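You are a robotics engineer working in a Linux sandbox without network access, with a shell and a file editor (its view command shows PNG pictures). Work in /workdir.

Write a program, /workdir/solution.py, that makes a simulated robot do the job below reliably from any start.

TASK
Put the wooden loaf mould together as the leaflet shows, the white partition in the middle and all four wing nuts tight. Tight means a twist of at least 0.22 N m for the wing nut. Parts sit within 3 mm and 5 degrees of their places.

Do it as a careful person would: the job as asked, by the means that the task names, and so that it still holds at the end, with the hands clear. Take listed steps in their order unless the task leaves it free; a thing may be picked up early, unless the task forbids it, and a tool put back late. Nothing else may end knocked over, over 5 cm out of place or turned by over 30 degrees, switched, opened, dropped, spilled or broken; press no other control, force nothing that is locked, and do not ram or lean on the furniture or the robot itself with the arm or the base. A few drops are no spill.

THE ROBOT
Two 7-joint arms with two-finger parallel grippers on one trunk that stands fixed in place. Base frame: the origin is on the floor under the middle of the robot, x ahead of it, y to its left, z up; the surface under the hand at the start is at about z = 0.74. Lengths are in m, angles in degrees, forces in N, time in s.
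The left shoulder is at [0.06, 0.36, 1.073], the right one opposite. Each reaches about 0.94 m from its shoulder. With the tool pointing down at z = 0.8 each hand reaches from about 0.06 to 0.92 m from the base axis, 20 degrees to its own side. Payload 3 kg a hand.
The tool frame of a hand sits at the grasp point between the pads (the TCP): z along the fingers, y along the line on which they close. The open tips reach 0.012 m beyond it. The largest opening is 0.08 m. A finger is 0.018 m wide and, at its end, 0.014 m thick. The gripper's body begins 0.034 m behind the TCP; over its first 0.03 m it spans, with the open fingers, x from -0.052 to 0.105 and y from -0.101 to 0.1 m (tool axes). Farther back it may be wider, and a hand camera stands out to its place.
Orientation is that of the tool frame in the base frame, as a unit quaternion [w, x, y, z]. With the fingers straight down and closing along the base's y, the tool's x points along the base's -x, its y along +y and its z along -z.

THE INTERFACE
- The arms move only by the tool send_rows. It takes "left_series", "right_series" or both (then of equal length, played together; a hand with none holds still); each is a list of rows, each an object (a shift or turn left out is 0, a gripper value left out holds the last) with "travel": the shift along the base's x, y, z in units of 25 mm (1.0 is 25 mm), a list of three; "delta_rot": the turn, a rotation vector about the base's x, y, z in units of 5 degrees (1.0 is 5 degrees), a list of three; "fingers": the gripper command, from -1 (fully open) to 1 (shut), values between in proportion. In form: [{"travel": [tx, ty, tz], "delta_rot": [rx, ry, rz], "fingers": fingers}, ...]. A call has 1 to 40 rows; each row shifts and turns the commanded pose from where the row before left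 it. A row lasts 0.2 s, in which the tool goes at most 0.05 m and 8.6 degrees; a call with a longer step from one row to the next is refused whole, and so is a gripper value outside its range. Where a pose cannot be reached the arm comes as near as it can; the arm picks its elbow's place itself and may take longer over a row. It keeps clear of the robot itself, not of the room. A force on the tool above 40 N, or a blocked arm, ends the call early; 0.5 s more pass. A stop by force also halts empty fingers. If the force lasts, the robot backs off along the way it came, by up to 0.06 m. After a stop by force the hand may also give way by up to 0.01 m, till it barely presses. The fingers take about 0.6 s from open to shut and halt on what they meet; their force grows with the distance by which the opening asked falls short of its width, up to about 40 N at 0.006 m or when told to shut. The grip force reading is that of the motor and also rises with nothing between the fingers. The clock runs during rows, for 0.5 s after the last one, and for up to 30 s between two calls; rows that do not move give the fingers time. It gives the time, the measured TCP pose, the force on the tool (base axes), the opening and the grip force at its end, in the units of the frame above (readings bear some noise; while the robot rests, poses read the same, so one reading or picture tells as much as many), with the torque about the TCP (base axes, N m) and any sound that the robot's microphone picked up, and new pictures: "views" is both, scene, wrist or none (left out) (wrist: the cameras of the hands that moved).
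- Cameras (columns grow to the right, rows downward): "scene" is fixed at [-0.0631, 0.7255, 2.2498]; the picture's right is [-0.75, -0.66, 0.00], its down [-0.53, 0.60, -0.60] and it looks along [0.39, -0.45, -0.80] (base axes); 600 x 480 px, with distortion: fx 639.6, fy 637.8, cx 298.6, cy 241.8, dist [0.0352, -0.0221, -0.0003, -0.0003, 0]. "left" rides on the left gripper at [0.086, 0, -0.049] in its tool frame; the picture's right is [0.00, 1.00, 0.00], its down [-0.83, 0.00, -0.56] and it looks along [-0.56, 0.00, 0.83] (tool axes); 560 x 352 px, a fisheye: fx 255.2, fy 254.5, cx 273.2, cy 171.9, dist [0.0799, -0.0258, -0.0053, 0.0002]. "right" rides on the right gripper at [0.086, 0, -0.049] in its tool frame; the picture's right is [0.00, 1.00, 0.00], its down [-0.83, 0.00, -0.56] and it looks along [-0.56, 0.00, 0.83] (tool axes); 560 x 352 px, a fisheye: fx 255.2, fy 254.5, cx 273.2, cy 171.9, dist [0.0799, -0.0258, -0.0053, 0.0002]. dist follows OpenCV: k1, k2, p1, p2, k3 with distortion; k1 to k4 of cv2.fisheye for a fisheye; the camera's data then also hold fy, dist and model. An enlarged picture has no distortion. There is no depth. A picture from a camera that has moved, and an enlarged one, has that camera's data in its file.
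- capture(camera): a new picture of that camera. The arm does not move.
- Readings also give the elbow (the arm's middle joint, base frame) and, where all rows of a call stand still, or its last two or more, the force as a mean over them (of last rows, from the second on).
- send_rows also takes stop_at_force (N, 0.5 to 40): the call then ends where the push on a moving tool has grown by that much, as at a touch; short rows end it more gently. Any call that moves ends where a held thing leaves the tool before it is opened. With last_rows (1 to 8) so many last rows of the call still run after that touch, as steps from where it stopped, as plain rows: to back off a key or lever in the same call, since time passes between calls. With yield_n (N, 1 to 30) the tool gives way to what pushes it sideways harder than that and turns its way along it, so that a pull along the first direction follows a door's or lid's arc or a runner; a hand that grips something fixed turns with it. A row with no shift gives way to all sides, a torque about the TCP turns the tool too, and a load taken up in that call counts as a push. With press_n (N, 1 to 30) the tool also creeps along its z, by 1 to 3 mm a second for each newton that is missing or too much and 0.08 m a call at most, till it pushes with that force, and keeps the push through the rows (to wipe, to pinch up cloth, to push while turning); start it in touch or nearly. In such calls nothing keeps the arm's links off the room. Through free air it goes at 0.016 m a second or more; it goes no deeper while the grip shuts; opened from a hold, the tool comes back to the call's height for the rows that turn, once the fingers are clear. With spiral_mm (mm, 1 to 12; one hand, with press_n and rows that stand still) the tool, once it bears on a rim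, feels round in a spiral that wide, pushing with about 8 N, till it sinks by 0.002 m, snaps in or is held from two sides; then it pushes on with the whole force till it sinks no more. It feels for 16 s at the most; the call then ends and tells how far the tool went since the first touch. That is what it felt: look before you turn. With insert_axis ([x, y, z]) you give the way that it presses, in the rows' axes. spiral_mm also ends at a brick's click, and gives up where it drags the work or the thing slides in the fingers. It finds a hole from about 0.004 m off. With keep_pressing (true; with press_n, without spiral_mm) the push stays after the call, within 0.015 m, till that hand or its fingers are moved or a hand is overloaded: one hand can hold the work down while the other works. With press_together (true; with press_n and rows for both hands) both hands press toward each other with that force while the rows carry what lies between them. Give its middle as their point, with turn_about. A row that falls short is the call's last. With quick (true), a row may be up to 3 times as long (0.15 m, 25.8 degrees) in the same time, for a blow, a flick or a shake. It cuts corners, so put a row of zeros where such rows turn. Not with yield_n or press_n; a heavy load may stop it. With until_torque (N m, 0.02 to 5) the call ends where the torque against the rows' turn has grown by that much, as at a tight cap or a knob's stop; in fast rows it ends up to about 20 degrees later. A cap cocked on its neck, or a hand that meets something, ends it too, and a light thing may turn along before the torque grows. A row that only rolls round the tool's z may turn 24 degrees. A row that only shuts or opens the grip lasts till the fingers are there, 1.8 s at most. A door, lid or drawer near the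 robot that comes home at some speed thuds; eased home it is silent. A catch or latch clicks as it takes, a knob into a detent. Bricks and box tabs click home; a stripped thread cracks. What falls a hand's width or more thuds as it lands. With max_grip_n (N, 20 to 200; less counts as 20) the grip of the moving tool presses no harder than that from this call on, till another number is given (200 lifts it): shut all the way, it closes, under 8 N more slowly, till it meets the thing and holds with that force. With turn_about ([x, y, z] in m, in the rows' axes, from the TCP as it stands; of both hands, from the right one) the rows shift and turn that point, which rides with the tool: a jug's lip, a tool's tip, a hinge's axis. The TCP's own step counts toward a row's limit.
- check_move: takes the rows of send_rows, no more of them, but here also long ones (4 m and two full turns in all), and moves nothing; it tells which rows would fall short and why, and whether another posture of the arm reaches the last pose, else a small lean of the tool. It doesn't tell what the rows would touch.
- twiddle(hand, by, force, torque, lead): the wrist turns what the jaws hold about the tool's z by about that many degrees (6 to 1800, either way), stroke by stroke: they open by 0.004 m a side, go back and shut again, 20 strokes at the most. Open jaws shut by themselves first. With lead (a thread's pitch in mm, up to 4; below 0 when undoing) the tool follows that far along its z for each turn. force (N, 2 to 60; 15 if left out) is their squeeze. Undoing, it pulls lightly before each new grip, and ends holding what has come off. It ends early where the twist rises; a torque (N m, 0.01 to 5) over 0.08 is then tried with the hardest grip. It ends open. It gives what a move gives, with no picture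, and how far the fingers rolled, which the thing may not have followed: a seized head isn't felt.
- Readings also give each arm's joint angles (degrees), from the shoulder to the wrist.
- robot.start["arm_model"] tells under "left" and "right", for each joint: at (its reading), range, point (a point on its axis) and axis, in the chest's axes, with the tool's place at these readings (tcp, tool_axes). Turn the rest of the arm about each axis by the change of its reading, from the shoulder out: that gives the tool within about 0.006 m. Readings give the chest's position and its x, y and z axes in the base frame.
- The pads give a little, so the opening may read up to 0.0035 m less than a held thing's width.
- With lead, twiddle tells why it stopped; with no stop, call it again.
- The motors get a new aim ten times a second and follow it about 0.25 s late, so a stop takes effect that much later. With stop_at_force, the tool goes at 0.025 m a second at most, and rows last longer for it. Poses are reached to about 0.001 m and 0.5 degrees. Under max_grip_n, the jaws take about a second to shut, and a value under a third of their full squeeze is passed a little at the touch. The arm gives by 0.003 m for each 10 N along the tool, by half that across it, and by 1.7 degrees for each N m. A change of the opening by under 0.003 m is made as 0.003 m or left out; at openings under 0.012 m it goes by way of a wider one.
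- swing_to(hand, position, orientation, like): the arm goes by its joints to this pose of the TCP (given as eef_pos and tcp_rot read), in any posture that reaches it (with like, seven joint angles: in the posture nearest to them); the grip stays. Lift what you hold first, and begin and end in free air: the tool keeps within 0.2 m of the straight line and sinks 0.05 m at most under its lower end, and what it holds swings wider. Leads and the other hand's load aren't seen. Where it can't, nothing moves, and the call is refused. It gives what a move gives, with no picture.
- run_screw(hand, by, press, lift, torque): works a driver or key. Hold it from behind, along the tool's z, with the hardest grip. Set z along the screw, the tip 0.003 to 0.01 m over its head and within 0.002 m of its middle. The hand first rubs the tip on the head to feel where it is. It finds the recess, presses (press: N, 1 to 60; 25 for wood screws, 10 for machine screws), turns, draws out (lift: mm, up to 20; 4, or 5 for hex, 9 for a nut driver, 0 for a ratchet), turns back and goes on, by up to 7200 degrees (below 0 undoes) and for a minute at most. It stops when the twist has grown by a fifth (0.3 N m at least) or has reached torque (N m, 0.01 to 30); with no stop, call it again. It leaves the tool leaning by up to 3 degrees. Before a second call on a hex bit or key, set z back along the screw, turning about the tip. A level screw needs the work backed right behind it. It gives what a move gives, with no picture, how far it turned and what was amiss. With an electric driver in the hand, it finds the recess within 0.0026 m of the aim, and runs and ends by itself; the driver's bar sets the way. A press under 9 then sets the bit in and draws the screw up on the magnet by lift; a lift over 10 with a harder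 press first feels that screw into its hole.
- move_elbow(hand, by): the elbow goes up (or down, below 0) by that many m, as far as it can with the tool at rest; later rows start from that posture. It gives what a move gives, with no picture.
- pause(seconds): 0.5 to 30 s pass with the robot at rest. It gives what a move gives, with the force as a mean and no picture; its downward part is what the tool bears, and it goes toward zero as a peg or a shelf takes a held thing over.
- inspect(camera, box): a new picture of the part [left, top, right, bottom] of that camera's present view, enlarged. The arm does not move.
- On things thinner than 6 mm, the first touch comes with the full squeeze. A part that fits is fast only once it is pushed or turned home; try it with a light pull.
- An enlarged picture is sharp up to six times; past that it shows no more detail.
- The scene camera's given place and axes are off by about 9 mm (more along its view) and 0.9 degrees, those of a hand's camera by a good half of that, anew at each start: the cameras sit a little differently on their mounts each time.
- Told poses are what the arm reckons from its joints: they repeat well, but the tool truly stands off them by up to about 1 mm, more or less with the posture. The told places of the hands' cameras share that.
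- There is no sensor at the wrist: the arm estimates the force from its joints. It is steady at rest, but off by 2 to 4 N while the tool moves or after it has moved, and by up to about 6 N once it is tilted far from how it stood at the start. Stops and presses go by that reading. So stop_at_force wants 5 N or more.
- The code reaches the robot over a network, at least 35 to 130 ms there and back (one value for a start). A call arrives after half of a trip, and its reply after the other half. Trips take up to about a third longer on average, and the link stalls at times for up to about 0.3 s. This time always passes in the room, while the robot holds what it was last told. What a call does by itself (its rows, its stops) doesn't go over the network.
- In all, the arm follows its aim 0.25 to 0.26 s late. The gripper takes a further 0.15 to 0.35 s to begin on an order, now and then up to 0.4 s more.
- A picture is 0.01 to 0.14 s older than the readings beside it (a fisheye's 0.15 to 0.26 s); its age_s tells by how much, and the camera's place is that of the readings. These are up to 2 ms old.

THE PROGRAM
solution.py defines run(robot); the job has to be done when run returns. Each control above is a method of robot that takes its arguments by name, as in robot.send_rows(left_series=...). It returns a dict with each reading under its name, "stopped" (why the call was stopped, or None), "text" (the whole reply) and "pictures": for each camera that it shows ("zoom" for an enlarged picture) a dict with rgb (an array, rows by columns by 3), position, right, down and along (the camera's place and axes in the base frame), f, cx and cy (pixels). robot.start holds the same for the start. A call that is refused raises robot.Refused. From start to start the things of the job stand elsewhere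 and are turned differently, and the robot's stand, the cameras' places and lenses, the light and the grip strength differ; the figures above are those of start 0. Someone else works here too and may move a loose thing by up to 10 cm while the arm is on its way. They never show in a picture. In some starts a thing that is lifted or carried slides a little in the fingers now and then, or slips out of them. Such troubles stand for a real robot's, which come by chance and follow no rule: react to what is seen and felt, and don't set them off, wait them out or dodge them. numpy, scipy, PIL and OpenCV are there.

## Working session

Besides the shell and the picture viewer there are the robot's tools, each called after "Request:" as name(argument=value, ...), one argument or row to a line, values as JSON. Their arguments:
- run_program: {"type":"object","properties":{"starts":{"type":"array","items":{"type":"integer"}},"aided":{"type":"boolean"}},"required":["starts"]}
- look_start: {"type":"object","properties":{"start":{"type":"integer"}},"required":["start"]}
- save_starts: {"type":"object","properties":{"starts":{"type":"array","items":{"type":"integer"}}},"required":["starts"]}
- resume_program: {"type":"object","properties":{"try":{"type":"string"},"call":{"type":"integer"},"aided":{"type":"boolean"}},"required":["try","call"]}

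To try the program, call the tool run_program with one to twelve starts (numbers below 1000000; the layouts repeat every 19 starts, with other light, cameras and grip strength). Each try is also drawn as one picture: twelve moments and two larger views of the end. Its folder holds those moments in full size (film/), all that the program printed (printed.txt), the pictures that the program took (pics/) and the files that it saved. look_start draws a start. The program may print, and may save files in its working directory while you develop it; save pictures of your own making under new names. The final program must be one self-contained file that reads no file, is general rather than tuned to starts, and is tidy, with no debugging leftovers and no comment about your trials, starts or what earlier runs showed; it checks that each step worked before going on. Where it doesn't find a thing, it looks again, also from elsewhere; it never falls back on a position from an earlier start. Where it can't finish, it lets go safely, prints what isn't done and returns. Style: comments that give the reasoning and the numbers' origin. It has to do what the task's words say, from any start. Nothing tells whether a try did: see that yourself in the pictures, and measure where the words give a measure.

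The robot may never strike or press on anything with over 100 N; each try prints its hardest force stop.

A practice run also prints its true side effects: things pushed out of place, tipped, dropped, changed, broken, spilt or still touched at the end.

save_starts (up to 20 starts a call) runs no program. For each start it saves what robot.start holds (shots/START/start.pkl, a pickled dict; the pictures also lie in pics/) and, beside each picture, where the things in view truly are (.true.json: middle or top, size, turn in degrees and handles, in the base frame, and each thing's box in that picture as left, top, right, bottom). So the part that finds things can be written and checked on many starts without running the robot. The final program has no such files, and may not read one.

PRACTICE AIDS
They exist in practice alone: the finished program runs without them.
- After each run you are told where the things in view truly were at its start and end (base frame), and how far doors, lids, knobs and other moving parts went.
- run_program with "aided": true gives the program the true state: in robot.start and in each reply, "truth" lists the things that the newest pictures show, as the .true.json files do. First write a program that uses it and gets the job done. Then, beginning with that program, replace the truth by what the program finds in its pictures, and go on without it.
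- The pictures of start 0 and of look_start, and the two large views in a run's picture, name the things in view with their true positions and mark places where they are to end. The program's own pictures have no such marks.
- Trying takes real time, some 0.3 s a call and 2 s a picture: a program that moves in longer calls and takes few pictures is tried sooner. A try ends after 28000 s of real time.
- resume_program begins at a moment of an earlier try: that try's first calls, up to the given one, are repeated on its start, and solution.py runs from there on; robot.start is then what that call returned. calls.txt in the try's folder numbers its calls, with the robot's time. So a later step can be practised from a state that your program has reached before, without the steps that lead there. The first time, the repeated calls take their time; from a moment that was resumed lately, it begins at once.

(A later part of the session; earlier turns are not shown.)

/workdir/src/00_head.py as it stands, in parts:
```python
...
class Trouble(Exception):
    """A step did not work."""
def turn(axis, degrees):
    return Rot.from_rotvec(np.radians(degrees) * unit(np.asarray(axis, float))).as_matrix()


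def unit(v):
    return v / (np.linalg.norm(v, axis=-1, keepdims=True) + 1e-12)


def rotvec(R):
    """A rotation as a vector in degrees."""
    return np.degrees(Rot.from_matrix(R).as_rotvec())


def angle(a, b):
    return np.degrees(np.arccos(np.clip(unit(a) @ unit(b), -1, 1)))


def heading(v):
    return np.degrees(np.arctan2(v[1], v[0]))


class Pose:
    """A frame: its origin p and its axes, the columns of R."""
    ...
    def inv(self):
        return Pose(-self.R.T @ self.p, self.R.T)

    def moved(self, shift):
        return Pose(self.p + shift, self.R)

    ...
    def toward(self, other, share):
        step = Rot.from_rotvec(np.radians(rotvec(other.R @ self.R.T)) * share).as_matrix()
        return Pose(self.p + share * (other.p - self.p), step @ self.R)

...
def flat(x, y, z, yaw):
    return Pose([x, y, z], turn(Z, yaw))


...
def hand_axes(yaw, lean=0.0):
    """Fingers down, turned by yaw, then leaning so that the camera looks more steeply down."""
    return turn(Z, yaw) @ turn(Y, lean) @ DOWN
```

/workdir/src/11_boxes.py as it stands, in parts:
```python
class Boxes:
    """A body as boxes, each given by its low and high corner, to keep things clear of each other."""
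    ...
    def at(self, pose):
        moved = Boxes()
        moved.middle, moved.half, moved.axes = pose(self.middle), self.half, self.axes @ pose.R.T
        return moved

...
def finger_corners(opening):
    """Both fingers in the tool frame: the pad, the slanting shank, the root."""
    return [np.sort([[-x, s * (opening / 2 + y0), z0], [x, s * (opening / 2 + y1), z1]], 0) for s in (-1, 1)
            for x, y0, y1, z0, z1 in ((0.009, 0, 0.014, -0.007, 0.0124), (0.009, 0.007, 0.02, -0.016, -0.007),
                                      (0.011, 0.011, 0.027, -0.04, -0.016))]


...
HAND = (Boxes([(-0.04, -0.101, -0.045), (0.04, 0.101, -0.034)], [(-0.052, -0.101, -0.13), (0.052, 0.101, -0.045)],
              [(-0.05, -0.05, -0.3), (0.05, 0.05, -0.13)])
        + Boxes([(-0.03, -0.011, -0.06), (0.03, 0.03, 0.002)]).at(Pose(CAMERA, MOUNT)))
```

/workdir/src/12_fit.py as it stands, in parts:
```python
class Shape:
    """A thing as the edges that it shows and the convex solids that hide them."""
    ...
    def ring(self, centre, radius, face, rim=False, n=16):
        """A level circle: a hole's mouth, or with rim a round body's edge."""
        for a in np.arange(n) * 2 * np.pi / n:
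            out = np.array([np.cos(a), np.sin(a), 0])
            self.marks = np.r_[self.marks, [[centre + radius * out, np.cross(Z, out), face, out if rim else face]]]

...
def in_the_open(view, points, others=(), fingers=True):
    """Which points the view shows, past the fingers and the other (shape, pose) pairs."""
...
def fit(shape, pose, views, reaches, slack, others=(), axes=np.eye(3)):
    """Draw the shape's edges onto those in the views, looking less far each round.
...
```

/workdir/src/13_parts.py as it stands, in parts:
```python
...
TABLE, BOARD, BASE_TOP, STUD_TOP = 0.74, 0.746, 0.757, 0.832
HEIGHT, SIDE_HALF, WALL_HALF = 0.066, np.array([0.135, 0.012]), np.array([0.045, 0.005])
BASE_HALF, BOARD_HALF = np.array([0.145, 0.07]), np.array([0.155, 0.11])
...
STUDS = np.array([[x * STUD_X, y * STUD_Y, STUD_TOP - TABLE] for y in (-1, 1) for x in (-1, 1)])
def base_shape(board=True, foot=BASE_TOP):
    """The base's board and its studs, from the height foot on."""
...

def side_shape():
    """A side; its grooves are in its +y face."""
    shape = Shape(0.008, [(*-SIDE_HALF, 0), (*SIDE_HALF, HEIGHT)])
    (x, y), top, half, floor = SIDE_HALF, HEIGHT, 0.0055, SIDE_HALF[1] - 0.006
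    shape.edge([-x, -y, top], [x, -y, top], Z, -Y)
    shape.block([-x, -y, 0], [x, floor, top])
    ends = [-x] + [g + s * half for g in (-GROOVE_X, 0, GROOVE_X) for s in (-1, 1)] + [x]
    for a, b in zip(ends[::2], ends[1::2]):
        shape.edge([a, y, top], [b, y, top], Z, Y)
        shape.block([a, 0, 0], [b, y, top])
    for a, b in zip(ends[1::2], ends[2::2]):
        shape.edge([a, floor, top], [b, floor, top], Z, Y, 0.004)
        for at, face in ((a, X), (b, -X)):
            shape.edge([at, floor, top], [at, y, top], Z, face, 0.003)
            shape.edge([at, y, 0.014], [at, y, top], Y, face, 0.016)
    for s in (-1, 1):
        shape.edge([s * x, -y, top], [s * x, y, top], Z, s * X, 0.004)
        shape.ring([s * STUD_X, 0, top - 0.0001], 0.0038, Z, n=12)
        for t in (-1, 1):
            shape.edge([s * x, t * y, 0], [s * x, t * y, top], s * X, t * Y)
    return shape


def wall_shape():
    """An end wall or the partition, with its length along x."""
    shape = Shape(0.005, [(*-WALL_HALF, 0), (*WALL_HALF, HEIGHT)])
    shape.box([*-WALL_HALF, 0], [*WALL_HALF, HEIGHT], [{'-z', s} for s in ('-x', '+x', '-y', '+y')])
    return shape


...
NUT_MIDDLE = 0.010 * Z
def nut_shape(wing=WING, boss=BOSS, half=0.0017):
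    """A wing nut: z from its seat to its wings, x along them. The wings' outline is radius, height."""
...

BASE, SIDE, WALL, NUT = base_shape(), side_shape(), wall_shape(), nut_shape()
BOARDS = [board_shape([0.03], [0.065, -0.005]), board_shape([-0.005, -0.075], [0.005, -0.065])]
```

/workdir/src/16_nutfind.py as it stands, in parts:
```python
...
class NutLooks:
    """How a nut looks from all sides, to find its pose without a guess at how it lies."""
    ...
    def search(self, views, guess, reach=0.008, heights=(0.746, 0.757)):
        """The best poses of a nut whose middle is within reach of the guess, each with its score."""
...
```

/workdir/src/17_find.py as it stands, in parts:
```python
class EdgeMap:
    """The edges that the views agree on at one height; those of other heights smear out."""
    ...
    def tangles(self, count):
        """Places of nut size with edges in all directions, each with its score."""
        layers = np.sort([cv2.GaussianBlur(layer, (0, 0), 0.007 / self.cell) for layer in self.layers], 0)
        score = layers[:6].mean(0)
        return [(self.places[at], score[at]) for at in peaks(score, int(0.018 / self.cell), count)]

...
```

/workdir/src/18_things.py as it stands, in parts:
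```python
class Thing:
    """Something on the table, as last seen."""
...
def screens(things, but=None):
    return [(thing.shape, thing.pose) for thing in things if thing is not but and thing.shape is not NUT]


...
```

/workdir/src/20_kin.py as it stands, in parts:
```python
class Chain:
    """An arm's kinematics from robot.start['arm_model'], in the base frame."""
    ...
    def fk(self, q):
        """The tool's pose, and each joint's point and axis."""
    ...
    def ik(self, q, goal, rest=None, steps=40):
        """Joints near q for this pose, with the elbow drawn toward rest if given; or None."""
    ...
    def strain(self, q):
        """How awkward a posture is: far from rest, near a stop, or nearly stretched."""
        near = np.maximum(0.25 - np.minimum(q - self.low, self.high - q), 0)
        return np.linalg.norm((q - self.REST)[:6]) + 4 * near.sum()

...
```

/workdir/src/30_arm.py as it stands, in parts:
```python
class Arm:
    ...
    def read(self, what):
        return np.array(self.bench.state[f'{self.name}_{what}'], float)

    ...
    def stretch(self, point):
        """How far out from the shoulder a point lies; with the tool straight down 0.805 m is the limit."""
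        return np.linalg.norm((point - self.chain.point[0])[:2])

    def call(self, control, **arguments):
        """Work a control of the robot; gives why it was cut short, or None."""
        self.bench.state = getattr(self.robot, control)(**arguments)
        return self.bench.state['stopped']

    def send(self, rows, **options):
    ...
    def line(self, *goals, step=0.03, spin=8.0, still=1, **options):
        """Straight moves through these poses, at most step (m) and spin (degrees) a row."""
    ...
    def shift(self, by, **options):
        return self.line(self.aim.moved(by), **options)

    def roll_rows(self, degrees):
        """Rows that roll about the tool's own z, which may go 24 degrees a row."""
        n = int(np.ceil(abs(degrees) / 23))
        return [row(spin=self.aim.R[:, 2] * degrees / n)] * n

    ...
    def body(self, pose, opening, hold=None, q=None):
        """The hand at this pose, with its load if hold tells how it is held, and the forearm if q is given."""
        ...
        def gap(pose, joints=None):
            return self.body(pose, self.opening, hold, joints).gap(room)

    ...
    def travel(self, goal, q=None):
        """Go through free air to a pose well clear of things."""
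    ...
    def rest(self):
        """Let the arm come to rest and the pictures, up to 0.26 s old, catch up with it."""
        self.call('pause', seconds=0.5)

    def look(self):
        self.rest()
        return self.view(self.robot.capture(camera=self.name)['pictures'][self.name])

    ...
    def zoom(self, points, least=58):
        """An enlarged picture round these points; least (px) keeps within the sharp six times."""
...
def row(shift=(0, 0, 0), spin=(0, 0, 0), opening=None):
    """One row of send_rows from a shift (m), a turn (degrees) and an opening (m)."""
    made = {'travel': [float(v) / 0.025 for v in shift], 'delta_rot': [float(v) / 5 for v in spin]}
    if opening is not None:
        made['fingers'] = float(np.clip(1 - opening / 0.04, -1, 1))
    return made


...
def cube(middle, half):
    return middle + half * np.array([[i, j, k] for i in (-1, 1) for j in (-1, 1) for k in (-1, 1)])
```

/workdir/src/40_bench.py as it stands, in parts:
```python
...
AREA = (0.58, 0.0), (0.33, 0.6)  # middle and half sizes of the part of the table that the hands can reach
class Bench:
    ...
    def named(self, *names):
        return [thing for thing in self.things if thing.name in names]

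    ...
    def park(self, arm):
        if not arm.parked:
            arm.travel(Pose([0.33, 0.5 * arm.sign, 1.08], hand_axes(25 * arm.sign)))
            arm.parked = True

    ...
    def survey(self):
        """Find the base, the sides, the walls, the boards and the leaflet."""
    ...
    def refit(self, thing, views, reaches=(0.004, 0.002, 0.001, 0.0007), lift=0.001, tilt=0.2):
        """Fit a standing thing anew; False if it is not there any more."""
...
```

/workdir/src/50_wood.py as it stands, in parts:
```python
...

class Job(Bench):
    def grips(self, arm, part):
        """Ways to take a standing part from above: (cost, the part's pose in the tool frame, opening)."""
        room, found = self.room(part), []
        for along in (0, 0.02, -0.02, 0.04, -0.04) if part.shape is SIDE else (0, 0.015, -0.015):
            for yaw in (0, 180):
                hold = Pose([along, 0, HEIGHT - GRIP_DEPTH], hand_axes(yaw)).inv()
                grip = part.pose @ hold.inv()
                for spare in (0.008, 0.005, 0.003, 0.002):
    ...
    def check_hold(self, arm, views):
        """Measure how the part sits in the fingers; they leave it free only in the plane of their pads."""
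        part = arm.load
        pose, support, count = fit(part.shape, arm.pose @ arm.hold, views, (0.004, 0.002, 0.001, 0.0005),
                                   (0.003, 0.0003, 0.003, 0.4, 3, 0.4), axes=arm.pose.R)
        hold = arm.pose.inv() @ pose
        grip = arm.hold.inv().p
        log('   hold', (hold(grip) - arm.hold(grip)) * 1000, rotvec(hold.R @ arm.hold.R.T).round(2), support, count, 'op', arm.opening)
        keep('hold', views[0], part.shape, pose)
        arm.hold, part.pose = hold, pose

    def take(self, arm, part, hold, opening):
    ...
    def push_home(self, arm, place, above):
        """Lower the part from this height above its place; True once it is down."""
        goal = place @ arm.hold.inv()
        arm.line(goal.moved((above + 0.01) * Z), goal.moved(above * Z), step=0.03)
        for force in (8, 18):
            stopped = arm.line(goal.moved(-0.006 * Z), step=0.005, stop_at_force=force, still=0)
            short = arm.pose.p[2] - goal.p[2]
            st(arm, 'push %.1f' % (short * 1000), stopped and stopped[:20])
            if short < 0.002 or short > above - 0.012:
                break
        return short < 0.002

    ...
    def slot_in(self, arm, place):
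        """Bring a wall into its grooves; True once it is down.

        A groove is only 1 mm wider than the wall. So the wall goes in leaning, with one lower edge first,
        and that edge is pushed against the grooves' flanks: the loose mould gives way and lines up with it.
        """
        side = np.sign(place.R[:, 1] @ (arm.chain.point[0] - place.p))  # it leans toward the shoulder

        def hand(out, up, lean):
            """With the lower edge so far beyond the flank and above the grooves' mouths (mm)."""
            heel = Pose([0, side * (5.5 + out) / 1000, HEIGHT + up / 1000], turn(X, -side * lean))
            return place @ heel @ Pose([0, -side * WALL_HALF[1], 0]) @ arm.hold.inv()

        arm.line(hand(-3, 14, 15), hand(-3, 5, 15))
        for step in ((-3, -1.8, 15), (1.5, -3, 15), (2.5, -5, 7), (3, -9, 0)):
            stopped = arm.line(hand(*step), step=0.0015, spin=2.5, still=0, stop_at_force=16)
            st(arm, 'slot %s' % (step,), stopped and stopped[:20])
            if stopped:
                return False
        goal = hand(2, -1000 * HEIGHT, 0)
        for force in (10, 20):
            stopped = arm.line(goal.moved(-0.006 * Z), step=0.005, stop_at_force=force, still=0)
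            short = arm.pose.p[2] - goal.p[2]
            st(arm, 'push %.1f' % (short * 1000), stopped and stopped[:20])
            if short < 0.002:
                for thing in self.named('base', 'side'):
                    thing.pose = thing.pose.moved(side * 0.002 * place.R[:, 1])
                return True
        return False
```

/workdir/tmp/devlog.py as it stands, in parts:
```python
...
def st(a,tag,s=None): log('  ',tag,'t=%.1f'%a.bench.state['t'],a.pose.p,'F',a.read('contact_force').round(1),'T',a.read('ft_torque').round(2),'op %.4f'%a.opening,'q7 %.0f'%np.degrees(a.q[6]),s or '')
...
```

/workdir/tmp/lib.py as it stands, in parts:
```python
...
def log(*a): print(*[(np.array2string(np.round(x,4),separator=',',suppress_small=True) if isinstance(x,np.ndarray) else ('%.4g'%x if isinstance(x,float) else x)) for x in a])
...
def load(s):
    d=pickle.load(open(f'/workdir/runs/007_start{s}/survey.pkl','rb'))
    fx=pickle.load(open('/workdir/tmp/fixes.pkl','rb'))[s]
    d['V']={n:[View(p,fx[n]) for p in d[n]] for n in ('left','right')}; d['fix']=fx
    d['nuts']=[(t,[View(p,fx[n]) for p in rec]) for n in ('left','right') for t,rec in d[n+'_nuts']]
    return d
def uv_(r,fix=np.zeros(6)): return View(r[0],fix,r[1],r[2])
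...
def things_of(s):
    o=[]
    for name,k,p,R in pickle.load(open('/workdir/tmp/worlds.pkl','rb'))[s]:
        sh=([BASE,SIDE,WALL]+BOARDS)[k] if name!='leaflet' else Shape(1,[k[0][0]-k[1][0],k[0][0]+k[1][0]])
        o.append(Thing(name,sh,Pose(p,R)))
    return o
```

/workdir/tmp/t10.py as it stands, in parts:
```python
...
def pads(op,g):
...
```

```bash
cd /workdir; python3 - <<'E'
p='/workdir/src/50_wood.py'; s=open(p).read()
s=s.replace("class Job(Bench):","class Woodwork(Bench):")
s=s.replace("if short < 0.002 or short > above - 0.012:","if short < 0.004 or short > above - 0.012:").replace("return short < 0.002","return short < 0.004").replace("            if short < 0.002:","            if short < 0.004:")
s=s.replace("        arm.hold, part.pose = hold, pose\n","""        way, swing = hold.gap(arm.hold)
        arm.hold = hold if way > 0.002 or swing > 1.5 else arm.hold.toward(hold, 0.5)
        part.pose = arm.pose @ arm.hold
""")
open(p,'w').write(s+'\n\n')
E
cat > src/60_nuts.py <<'E'
TIPS = np.array([[0.0174, 0, 0.0148], [-0.0174, 0, 0.0148]])  # where the pads meet a nut's wings
SPAN = 0.0346                     # the opening that reads with a nut held so
NUT_OPENING = 0.045
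NUT_POINTS = NUT.marks[:, 0]
PITCH = 0.001
SIDE_TOP = BASE_TOP + HEIGHT
RIGHTS_ITSELF = 30                # a nut let go at less tilt falls onto its seat; it tips over from about 38


def tilt(pose):
    return angle(pose.R[:, 2], Z)


class Nutwork(Woodwork):
    looks = None

    def spot_nuts(self, views, middle, half):
        """Places that look like nuts, the likeliest first."""
        tall = sum((thing.body for thing in self.things if thing.name not in ('board', 'nut')), Boxes())
        cleats = [board.pose(middle) for board in self.named('board')
                  for middle, half in zip(board.shape.body.middle, board.shape.body.half) if 0.005 < half[0] < 0.01]
        found = []
        for place, score in EdgeMap(views, 0.752, middle, half, screens(self.things), 0.002).tangles(40):
            if (score > 0.06 and Boxes([place - 0.002, place + [0.002, 0.002, 0.2]]).gap(tall) > 0.004
                    and min(arm.stretch(place) for arm in self.arms) < 0.83 and abs(place[1]) < 0.58):
                found.append((place, score * (0.5 if any(np.linalg.norm(place - c) < 0.012 for c in cleats) else 1)))
        found.sort(key=lambda f: -f[1])
        log('spots', [(p[:2].round(3).tolist(), round(float(s), 2)) for p, s in found[:7]])
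        return [place for place, _ in found]

    def roll_start(self, arm, place, sweep, margin=0.01):
        """A pose, fingers down, and a posture from which the last joint can roll so far with room round it."""
        room, hold = self.room(arm.load), arm.load and (arm.load.shape, arm.hold)
        postures = [q for yaw in (0, 120) for q in arm.chain.postures(Pose(place, hand_axes(yaw)))]
        if postures:
            q = min(postures, key=arm.chain.strain)
            starts = np.radians(np.arange(-190, 106 - sweep, 15))
            for start in sorted(starts, key=lambda s: abs(s - arm.q[6])):
                poses = [arm.chain.fk(np.r_[q[:6], start + np.radians(d)])[0] for d in np.linspace(0, sweep, 13)]
                if all(arm.body(pose, arm.opening, hold).gap(room) > margin for pose in poses):
                    return poses[0], np.r_[q[:6], start]
        return None

    def study(self, arm, nut):
        """Look closely at a nut from three sides and find how it lies; False if none is there."""
        place = nut.pose(NUT_MIDDLE)
        inward = unit((arm.chain.point[0] - place) * [1, 1, 0])
        stands = (self.roll_start(arm, np.array([*(place + back * inward)[:2], height]), 200)
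                  for height, back in ((0.855, 0), (0.87, 0), (0.87, 0.03), (0.9, 0.03), (0.92, 0.07)))
        stand = next(filter(None, stands), None)
        if stand is None:
            raise Trouble('there is no room to look at a nut')
        arm.travel(*stand)
        views = []
        for turned in (0, 100, 100):
            arm.send(arm.roll_rows(turned) + [row()] if turned else [row(opening=0.08)])
            arm.rest()
            views.append(arm.zoom(cube(place, 0.026)))
        Nutwork.looks = Nutwork.looks or NutLooks()
        fits = [fit(NUT, guess, views, (0.002, 0.0012, 0.0008, 0.0006), (0.004, 0.004, 0.004, 15, 15, 15), screens(self.named('base', 'side')))
                for guess, _ in self.looks.search(views, place, 0.016, (0.745, 0.76))]
        pose, support, _ = max(fits, key=lambda f: f[1])
        log('study', arm.name, pose(NUT_MIDDLE), 'tilt %.0f roll %.0f low %.4f' % (tilt(pose), 90 - angle(pose.R[:, 0], Z), pose(NUT_POINTS)[:, 2].min()), [round(f[1], 2) for f in fits])
        keep('study', views[0], NUT, pose)
        if support < 0.38:
            return False
        nut.shape, nut.pose = NUT, pose
        return True

    def has_room(self, arm, pose, room, finger_gap=-0.0002):
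        """Whether the hand can be here, open or shut on a nut, and come here from above."""
        fingers = Boxes(*finger_corners(NUT_OPENING), *finger_corners(SPAN))
        return (fingers.at(pose).gap(room) > finger_gap and HAND.at(pose).gap(room) > 0.003
                and all(arm.body(pose.moved(up * Z), NUT_OPENING).gap(room) > 0.001 for up in (0.003, 0.015, 0.04, 0.08)))

    def posture(self, arm, pose, room, above=0.07):
        """A posture for the hand above this pose, from which it can come down to it; or None."""
        for q in arm.chain.postures(pose.moved(above * Z)):
            low = arm.chain.ik(q, pose)
            if low is not None and arm.body(pose, NUT_OPENING, q=low).gap(room) > -0.001:
                return q
        return None

    def tip_grips(self, arm, nut, leans):
        """Hand poses that take a nut by its wing tips, each with how far (m) the tips lie within the pads."""
        room, tips, found = self.room(nut), nut.pose(TIPS), []
        low, high = tips[np.argsort(tips[:, 2])]
        level = unit((high - low) * [1, 1, 0])
        slope = 90 - angle(high - low, Z)
        for yaw in (heading(level) - 90, heading(level) + 90):
            for lean in leans:
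                for inset, share in ((i, s) for i in (8, 6, 4.5, 3.5, 2.7, 2, 1.5, 1.1) for s in (0, 0.5, 1)):
                    if slope * (1 - share) > 16 or share and slope < 6:
                        continue
                    R = turn(np.cross(level, Z), share * slope) @ hand_axes(yaw, lean)
                    # The lower tip goes to the pad's lowest corner, and the nut midway between the pads.
                    spot = np.array([-np.sign(lean) * (9 - inset) / 1000, (low - tips.mean(0)) @ R[:, 1], (12.4 - inset) / 1000])
                    pose = Pose(low - R @ spot, R)
                    if self.has_room(arm, pose, room):
                        found.append((pose, inset))
                        break
        return found

    def pinch(self, arm, nut, grip, q, opening=NUT_OPENING):
        """Take a nut off the table at this grip."""
        arm.travel(grip.moved(0.07 * Z), q)
        arm.fingers(opening)
        arm.line(grip.moved(0.022 * Z), step=0.02, still=0)
        stopped = arm.line(grip.moved(0.008 * Z), step=0.005, stop_at_force=12)
        # The arm lands up to a millimetre off; what it reads here is made good on the last bit.
        arm.aim = arm.aim.toward(arm.pose, 0.4)
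        stopped = stopped or arm.line(grip.moved(-0.0003 * Z), step=0.002, stop_at_force=8)
        log('   pinch err', (arm.pose.p - grip.p) * 1000, arm.read('contact_force'), stopped and stopped[:20])
        if arm.pose.p[2] > grip.p[2] + 0.0025:
            arm.shift(0.05 * Z)
            raise Trouble('the fingers met something on the way to a nut')
        arm.fingers(0)
        hold = arm.pose.inv() @ nut.pose
        arm.shift(0.014 * Z, step=0.005, still=0)
        arm.shift(0.03 * Z, step=0.015)
        st(arm, 'pinched')
        if arm.opening < 0.008:
            raise Trouble('a nut was missed')
        arm.load, arm.hold = nut, hold.moved(-Y * hold(TIPS)[:, 1].mean())

    def check_nut_hold(self, arm):
        """Measure how the nut sits in the fingers; it may have swivelled about its tips."""
        arm.rest()
        view, guess = arm.zoom(cube((arm.pose @ arm.hold)(NUT_MIDDLE), 0.02)), arm.pose @ arm.hold
        pivot, fits = guess(TIPS).mean(0), []
        for swivel in (0, -12, 12, -25, 25, -40, 40):
            R = turn(arm.pose.R[:, 1], swivel) @ guess.R
            fits.append(fit(NUT, Pose(pivot - R @ TIPS.mean(0), R), [view], (0.002, 0.0012, 0.0008, 0.0005),
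                            (0.002, 0.001, 0.002, 6, 8, 6), axes=arm.pose.R))
        pose, support, _ = max(fits, key=lambda f: f[1])
        hold = arm.pose.inv() @ pose
        log('   nut hold', hold(TIPS).mean(0) * 1000, (hold(TIPS).mean(0) - arm.hold(TIPS).mean(0)) * 1000, rotvec(hold.R @ arm.hold.R.T).round(1), 'tilt %.0f' % tilt(pose), support, 'op', arm.opening)
        keep('nuthold', view, NUT, pose)
        if support > 0.35:
            arm.hold = hold

    def free_spots(self, room):
        """Places where a nut can be set down: on the boards, or on the table between them."""
        boards = self.named('board')
        spots = [board.pose([x, y, 0]) * [1, 1, 0] + BOARD * Z for board in boards
                 for x in np.linspace(-0.127, 0.127, 9) for y in np.linspace(-0.082, 0.082, 5)]
        known = np.concatenate([thing.pose(cube(0, np.r_[half, 0])) for thing, half in
                                [(b, BOARD_HALF) for b in boards] + [(self.named('base')[0], BASE_HALF)]])
        table = cv2.convexHull(np.float32(known[:, :2]))
        spots += [np.array([x, y, TABLE]) for x in np.arange(0.33, 0.8, 0.035) for y in np.arange(-0.4, 0.4, 0.035)
                  if cv2.pointPolygonTest(table, (x, y), True) > 0.03]
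        return [spot for spot in spots if Boxes([spot + [-0.02, -0.02, 0.0035], spot + [0.02, 0.02, 0.05]]).gap(room) > 0]

    def set_down_pose(self, arm, wanted, taker):
        """Where and how to set the held nut down, as near the wanted tilt as can be, for the taker's arm."""
        nut, hold = arm.load, arm.hold
        room, here = self.room(nut), arm.pose.p
        spots = [s for s in self.free_spots(room) if arm.stretch(s) < 0.78 and taker.stretch(s) < 0.77]
        misses = {lean: max(abs(tilt(Pose(R=hand_axes(0, lean)) @ hold) - wanted) - (0 if wanted else 12), 0)
                  for lean in range(-42, 66, 3)}
        leans = sorted(misses, key=lambda lean: misses[lean] + 0.02 * abs(lean))[:10]
        options = [(misses[lean] + 0.02 * abs(lean) + 15 * np.linalg.norm(spot - here) + 40 * max(taker.stretch(spot) - 0.65, 0), i, lean)
                   for i, spot in enumerate(spots) for lean in leans]
        for _, i, lean in sorted(options):
            found = []
            for yaw in range(0, 360, 30):
                R = hand_axes(yaw, lean)
                points = (hold(NUT_POINTS)) @ R.T
                pose = Pose(spots[i] - [*points.mean(0)[:2], points[:, 2].min()], R)
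                if self.has_room(arm, pose, room):
                    lying = pose @ hold
                    lying = flat(*spots[i], heading(lying.R[:, 0])) if not wanted else lying
                    # The next grip has to be possible too: from above, or leaning toward the wings.
                    next_lean = -22 if wanted else 0
                    wings = heading(-lying.R[:, 2]) if wanted else yaw
                    grip = Pose(spots[i] + 0.02 * Z, hand_axes(wings, next_lean))
                    if HAND.at(grip).gap(room) > 0.006:
                        q, then = self.posture(arm, pose, room), self.posture(taker, grip, room) if wanted else Chain.REST
                        if q is not None and then is not None:
                            found.append((arm.chain.strain(q) + taker.chain.strain(then) + 0.15 * abs(q[6] - arm.q[6]), pose, q))
            found = [f for f in found if f[0] < (4.5 if wanted else 2.8)]
            if found:
                return min(found, key=lambda f: f[0])[1:]
        raise Trouble('there is no place to set a nut down')

    def set_down(self, arm, wanted, taker):
        nut = arm.load
        pose, q = self.set_down_pose(arm, wanted, taker)
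        log('   set down', pose.p, 'tilt %.0f lean %.0f' % (tilt(pose @ arm.hold), angle(pose.R[:, 2], -Z)), np.degrees(q).round())
        arm.travel(pose.moved(0.07 * Z), q)
        arm.line(pose.moved(0.012 * Z), step=0.02)
        arm.aim = arm.aim.toward(arm.pose, 0.4)
        stopped = arm.line(pose.moved(-0.0005 * Z), step=0.002, stop_at_force=8)
        log('   down err', (arm.pose.p - pose.p) * 1000, arm.read('contact_force'), stopped and stopped[:20], arm.opening)
        nut.pose, arm.load = arm.pose @ arm.hold, None
        arm.fingers(0.052)
        arm.shift(0.06 * Z, step=0.02)

    def turn_over(self, arm, nut, taker):
        """Take a nut by its tips and set it down upright or, if one turn can't do that, so that the next can."""
        room, options = self.room(nut), []
        for pose, inset in self.tip_grips(arm, nut, (0, -12, -20, -26, -31, -35, 15, 30, 40, 46, 51)):
            hold = pose.inv() @ nut.pose
            left = min(tilt(Pose(R=hand_axes(0, lean)) @ hold) for lean in range(-36, 58, 3))
            cost = (max(left - 15, 0) if left < RIGHTS_ITSELF else 40) + 25 / inset
            options.append((cost, pose, left, inset))
        for cost, pose, left, inset in sorted(options, key=lambda o: o[0]):
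            q = self.posture(arm, pose, room)
            if q is not None and arm.chain.strain(q) < 2.8:
                break
        else:
            raise Trouble('no grip for a nut')
        log('   pick lean %.0f left %.0f inset %.1f' % (angle(pose.R[:, 2], -Z) * np.sign(pose.R[2, 0]), left, inset), np.degrees(q).round())
        self.pinch(arm, nut, pose, q)
        self.check_nut_hold(arm)
        left = min(tilt(Pose(R=hand_axes(0, lean)) @ arm.hold) for lean in range(-39, 61, 3))
        self.set_down(arm, 0 if left < RIGHTS_ITSELF else 88, taker)

    def stud_top(self, stud):
        return self.named('base')[0].pose(STUDS[stud])

    def screw_on(self, arm, nut, stud, mode):
        room = self.room(nut)
        floor = BOARD if nut.pose.p[2] > 0.743 else TABLE
        nut.pose = flat(*nut.pose(TIPS).mean(0)[:2], floor, heading(nut.pose.R[:, 0]))
        options = [(self.posture(arm, pose, room), pose) for pose, _ in self.tip_grips(arm, nut, (0,))]
        q, grip = min((o for o in options if o[0] is not None), key=lambda o: arm.chain.strain(o[0]) + 0.1 * abs(o[0][6] - arm.q[6]))
        self.pinch(arm, nut, grip, q)
        base = self.named('base')[0]
        height = arm.hold.p[2]  # of the TCP above the nut's seat
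        start = self.roll_start(arm, self.stud_top(stud) + (height + 0.03) * Z, 270, 0.004)
        arm.travel(*start)
        view = arm.look()
        self.refit(base, [view], lift=0.0005, tilt=0.05)
        self.check_nut_hold(arm)
        top = self.stud_top(stud)
        close = arm.zoom(cube(top, 0.015))
        pose, support, count = fit(STUD, Pose(top), [close], (0.002, 0.001, 0.0005), (0.002, 0.002, 0.0002, 0.01, 0.01, 0.01), [(NUT, arm.pose @ arm.hold)])
        log('   stud', (pose.p - top) * 1000, support, count)
        keep('stud', close, STUD, pose)
        top = pose.p
        over = Pose(top - arm.aim.R @ arm.hold.p, arm.aim.R)
        arm.line(over.moved(0.004 * Z), step=0.01)
        stopped = arm.line(over.moved(-0.008 * Z), step=0.002, stop_at_force=6, still=0)
        st(arm, 'touch %.1f' % ((arm.pose.p[2] - over.p[2]) * 1000), stopped and stopped[:20])
        stopped = arm.send(arm.roll_rows(270), press_n=4)
        st(arm, 'first %.1f' % ((arm.pose.p[2] - over.p[2]) * 1000), stopped)
        arm.fingers(NUT_OPENING)
        arm.load = None
        axis = (arm.pose @ arm.hold).p
        arm.aim = arm.pose
        arm.line(Pose([*axis[:2], arm.pose.p[2]], hand_axes(heading(-arm.aim.R[:, 0]))))
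        for stroke in range(20):
            if mode == 'twiddle' and stroke == 6:
                arm.send(arm.roll_rows(-180))
                arm.call('twiddle', hand=arm.name, by=1800, lead=1.0, torque=0.35)
                log(self.state['text'][:300], '...', self.state['text'][-200:])
                st(arm, 'twiddled %.1f' % ((arm.pose.p[2] - over.p[2]) * 1000))
                arm.aim = arm.pose
                break
            arm.send(arm.roll_rows(-180) + [row(-Z * PITCH / 2), row(opening=0)])
            st(arm, 'gripped')
            if stroke < 7:
                stopped = arm.send(arm.roll_rows(180), until_torque=0.3)
            else:
                for k in range(6):
                    stopped = arm.send([row(spin=arm.aim.R[:, 2] * 5)] * 6, until_torque=0.3)
                    st(arm, '   part', stopped)
                    if stopped:
                        break
            st(arm, 'stroke %d %.1f' % (stroke, (arm.pose.p[2] - over.p[2]) * 1000), stopped)
            if stopped:
                for k in range(3):
                    arm.send([row(spin=arm.aim.R[:, 2] * 1)] * 2)
                    st(arm, '   more', self.state.get('sound'))
                log(self.state['text'][:200])
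            arm.fingers(NUT_OPENING)
            if stopped:
                st(arm, 'open')
                break
        arm.shift(0.04 * Z)
        nut.name = 'tight nut'
        nut.pose = flat(*top[:2], SIDE_TOP, heading(arm.aim.R[:, 1]))
        view = arm.look()
        self.refit(base, [view], lift=0.0005, tilt=0.05)
        keep('done', arm.zoom(cube(top, 0.025)), NUT, nut.pose)
E
python3 - <<'E'
p='/workdir/src/13_parts.py'; s=open(p).read()
s=s.replace("def side_shape","""def stud_shape():
    \"\"\"What shows of a stud above a side; its frame lies in the stud's top.\"\"\"
    shape = Shape(0.001)
    shape.cones.append((-0.0085 * Z, 0.003, 0.0072, 0.003, 8))
    shape.ring(0 * Z, 0.0021, Z, n=12)
    return shape


def side_shape""")
s=s.replace("BASE, SIDE, WALL, NUT = base_shape(), side_shape(), wall_shape(), nut_shape()","BASE, STUD, SIDE, WALL, NUT = base_shape(), stud_shape(), side_shape(), wall_shape(), nut_shape()\nLUMP = Shape(1, [(-0.017, -0.017, 0), (0.017, 0.017, 0.02)])  # a nut not yet looked at closely")
open(p,'w').write(s+'\n\n')
E
cat > tmp/e6.py <<'E'
def run(robot):
    try:
        j=Nutwork(robot)
        j.survey()
        base=j.named('base')[0]
        sides=j.named('side')
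        for s in sides: s.row=np.sign(base.pose.inv()(s.pose.p)[1])
        spots=j.spot_nuts(j.views,*AREA)[:4]
        nuts=[Thing('nut',LUMP,Pose(p-NUT_MIDDLE)) for p in spots]; j.things+=nuts
        free=[0,1,2,3]
        for k,nut in enumerate(sorted(nuts,key=lambda n:-n.pose.p[1])):
            arm=min(j.arms,key=lambda a:a.stretch(nut.pose.p))
            stud=min(free,key=lambda s:arm.stretch(j.stud_top(s))); free.remove(stud)
            try:
              for rnd in range(5):
                if not j.study(arm,nut): log('no nut'); break
                if tilt(nut.pose)<12:
                    j.screw_on(arm,nut,stud,'twiddle' if k%2 else 'own'); break
                j.turn_over(arm,nut,arm)
            except Trouble: log(traceback.format_exc()); arm.load=None; arm.fingers(0.06); arm.shift(0.05*Z)
        for a in j.arms: j.park(a)
    except Exception: log(traceback.format_exc())
E
cat > tmp/t32.py <<'E'
exec(open('/workdir/tmp/lib.py').read())
def keep(*a): pass
class R0:
    def __init__(s,k): s.start=start(k)
for s in (4,8,10,14):
    V=[uv_(r,f) for r,f in pickle.load(open(f'/workdir/runs/015_start{s}/survey2.pkl','rb'))]
    j=Nutwork(R0(s)); W=things_of(s) if s!=4 else None
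    if W is None: continue
    T=pickle.load(open(f'/workdir/runs/015_start{s}/things.pkl','rb'))
    j.things=[t for t in W if t.name in('board','leaflet')]+[Thing(n,{'side':SIDE,'base':BASE}.get(n,WALL),Pose(p,R)) for n,p,R in T if n not in('board','leaflet')]
    t0=time.time(); sp=j.spot_nuts(V,*AREA); print(time.time()-t0)
    nuts=[Thing('nut',LUMP,Pose(p-NUT_MIDDLE)) for p in sp[:4]]; j.things+=nuts
    L=NutLooks()
    for nut in nuts:
        p=nut.pose(NUT_MIDDLE); near=sorted([v for v in V if in_the_open(v,p[None]+0.004*Z,screens(j.things)).all()],key=lambda v:np.linalg.norm(v.p-p))[:5]
        fits=[fit(NUT,g,near,(0.002,0.0015,0.001),(0.004,0.004,0.004,15,15,15)) for g,_ in L.search(near,p,0.008)]
        nut.pose=max(fits,key=lambda f:f[1])[0]; nut.shape=NUT
        fl=BOARD if nut.pose(NUT_MIDDLE)[2]>0.749 else TABLE; nut.pose=nut.pose.moved(Z*(fl-nut.pose(NUT_POINTS)[:,2].min()))
        arm=min(j.arms,key=lambda a:a.stretch(p)); t0=time.time()
        G=j.tip_grips(arm,nut,(0,-12,-20,-26,-31,-35,15,30,40,46,51)); t1=time.time()
        log(s,p,'tilt',tilt(nut.pose),[(int(round(angle(g.R[:,2],-Z)*np.sign(g.R[2,0]))),i) for g,i in G],t1-t0)
        if G:
            best=min(G,key=lambda g:min(tilt(Pose(R=hand_axes(0,l))@g[0].inv()@nut.pose) for l in range(-36,58,3)))[0]
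            arm.load,arm.hold=nut,best.inv()@nut.pose
            for w in (0,88):
                t1=time.time(); pose,q=j.set_down_pose(arm,w,arm); log('    ',w,pose.p,tilt(pose@arm.hold),np.degrees(q).round(),arm.chain.strain(q),time.time()-t1)
            arm.load=None
E
python3 tmp/t32.py
```

```text
spots [([0.43, 0.512], 0.24), ([0.422, 0.242], 0.23), ([0.634, -0.246], 0.22), ([0.426, -0.316], 0.22), ([0.394, 0.458], 0.14), ([0.398, -0.218], 0.13), ([0.388, -0.286], 0.12)]
5.693645238876343
8 [0.43 ,0.512,0.752] tilt 102 [] 0.1375
8 [0.422,0.242,0.752] tilt 111.2 [(0, 2), (-12, 2), (15, 2), (30, 1.5), (40, 1.5), (46, 1.1), (0, 2), (-12, 2), (-20, 2), (-26, 1.5), (-31, 1.1)] 0.1217
     0 [0.6255,0.4748,0.7606] 45.42 [-30., 40.,  5.,102., 46., 73., 37.] 1.415 0.8988
     88 [0.5938,0.4724,0.7595] 87.25 [-13., 24., -1.,125., 21., 36., 59.] 0.8317 0.1305
8 [ 0.634,-0.246, 0.752] tilt 100 [(0, 2.7), (-12, 2), (-20, 2), (-26, 2), (-31, 1.5), (15, 2), (30, 2), (40, 2), (46, 2), (51, 1.5), (0, 2.7), (-12, 2), (-20, 2), (-26, 2), (-31, 2), (15, 2), (30, 2), (40, 2), (46, 1.5)] 0.1166
     0 [ 0.6078,-0.2107, 0.7623] 15.23 [  7., 59.,  7., 65.,  5.,109., 13.] 1.881 0.6543
     88 [ 0.5714,-0.2089, 0.7623] 87.05 [   2.,  23.,  11., 126.,  21.,  38.,-125.] 0.7948 0.1558
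8 [ 0.426,-0.316, 0.752] tilt 109.1 [(0, 4.5), (-12, 4.5), (-20, 3.5), (-26, 3.5), (-31, 3.5), (-35, 1.1), (15, 4.5), (30, 3.5), (40, 3.5), (0, 4.5), (-12, 4.5), (-20, 3.5), (-26, 1.1), (15, 4.5), (30, 3.5), (40, 3.5), (46, 3.5), (51, 3.5)] 0.04361
     0 [ 0.6173,-0.1697, 0.7627] 20.18 [  9., 64.,  9., 56.,  6.,113., 17.] 2.08 0.6902
     88 [ 0.5702,-0.2075, 0.7657] 89.15 [   4.,  22.,  10., 127.,  18.,  37.,-121.] 0.7699 0.2017
spots [([0.708, 0.282], 0.24), ([0.458, -0.158], 0.23), ([0.532, -0.372], 0.2), ([0.7, 0.326], 0.2), ([0.486, -0.328], 0.13), ([0.47, 0.324], 0.13), ([0.47, -0.394], 0.12)]
5.824846982955933
10 [0.708,0.282,0.752] tilt 100.7 [(0, 3.5), (-12, 3.5), (-20, 2.7), (-26, 2.7), (-31, 2.7), (15, 2.7), (30, 2.7), (0, 3.5), (-12, 3.5), (-20, 2.7), (-26, 2.7), (-32, 2.7), (15, 3.5), (30, 2.7), (40, 2.7), (46, 2.7), (51, 2.7)] 0.09899
     0 [0.4481,0.2133,0.7626] 15.87 [ 29., 24.,  8.,130.,-46., 74.,-20.] 1.152 0.7577
     88 [0.4828,0.2172,0.7615] 87.69 [  11.,  17.,   8., 135.,  -8.,  47.,-185.] 0.5816 0.1865
10 [ 0.458,-0.158, 0.752] tilt 107.8 [(40, 1.5), (46, 1.5)] 0.1232
     0 [ 0.4534,-0.3748, 0.7666] 25.93 [  -9.,   9.,  -3., 148.,  54.,  46.,-149.] 1.084 0.7763
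     88 [ 0.5391,-0.3016, 0.7644] 88.81 [  3., 25.,  3.,120.,  2., 62.,  5.] 0.6461 0.2292
10 [ 0.532,-0.372, 0.752] tilt 115.7 [(0, 4.5), (-12, 3.5), (-20, 3.5), (-26, 3.5), (-31, 3.5), (15, 3.5), (30, 3.5), (40, 3.5), (0, 4.5), (-12, 3.5), (-20, 3.5), (-26, 3.5), (-31, 2), (15, 3.5), (30, 3.5), (40, 3.5)] 0.04405
     0 [ 0.5063,-0.4293, 0.7628] 27.72 [-24., 26., -2.,128., 53., 71., 24.] 1.225 0.6598
     88 [ 0.5349,-0.3024, 0.7632] 87.72 [   3.,  15.,   4., 140.,   2.,  28.,-145.] 0.7159 0.2084
10 [0.7  ,0.326,0.752] tilt 98.31 [(0, 4.5), (-12, 3.5), (-20, 3.5), (-26, 2.7), (-31, 2.7), (15, 3.5), (30, 2.7), (40, 2.7), (46, 2.7), (51, 2.7), (0, 4.5), (-12, 3.5), (-20, 3.5), (-26, 2.7), (-31, 2.7), (15, 3.5), (30, 2.7), (40, 1.1)] 0.09812
     0 [0.4477,0.2118,0.7625] 13.36 [ 29., 24.,  8.,130.,-45., 74.,-20.] 1.153 0.5197
     88 [0.4836,0.2195,0.7626] 88.31 [   8.,  18.,   8., 133.,   4.,  50.,-167.] 0.5494 0.1934
spots [([0.384, -0.388], 0.21), ([0.404, -0.47], 0.21), ([0.704, 0.298], 0.17), ([0.57, 0.334], 0.14), ([0.444, -0.384], 0.12), ([0.46, -0.45], 0.12), ([0.472, 0.29], 0.11)]
5.563899278640747
14 [ 0.384,-0.388, 0.752] tilt 123.4 [] 0.04268
14 [ 0.404,-0.47 , 0.752] tilt 112.1 [] 0.08729
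14 [0.704,0.298,0.752] tilt 93.45 [(0, 4.5), (-12, 3.5), (-20, 3.5), (-26, 3.5), (-32, 1.1), (15, 3.5), (30, 3.5), (40, 3.5), (46, 3.5), (51, 3.5), (0, 4.5), (-12, 3.5), (-20, 3.5), (-26, 3.5), (-31, 3.5), (15, 3.5), (30, 3.5), (40, 3.5)] 0.08032
     0 [0.5498,0.2273,0.7628] 11.48 [ 28., 31.,  1.,117.,-47., 71.,-30.] 1.231 0.06175
     88 [0.5518,0.2763,0.7602] 89.45 [  -1.,  26.,   6., 120.,  15.,  58.,-156.] 0.7036 0.1475
14 [0.57 ,0.334,0.752] tilt 121.3 [(0, 4.5), (-12, 3.5), (-20, 3.5), (-26, 3.5), (-31, 2), (15, 4.5), (30, 3.5), (40, 3.5), (46, 3.5), (51, 3.5), (0, 4.5), (-12, 4.5), (-20, 3.5), (-26, 3.5), (-31, 3.5), (-35, 1.1), (15, 3.5), (30, 3.5), (40, 3.5)] 0.03902
     0 [0.5763,0.3268,0.7621] 29.35 [-18., 30.,  7.,122., 61., 64., 32.] 1.323 0.4036
     88 [0.5463,0.2731,0.7649] 89.34 [   5.,  17.,   5., 137.,   1.,  29.,-142.] 0.7101 0.2316
```

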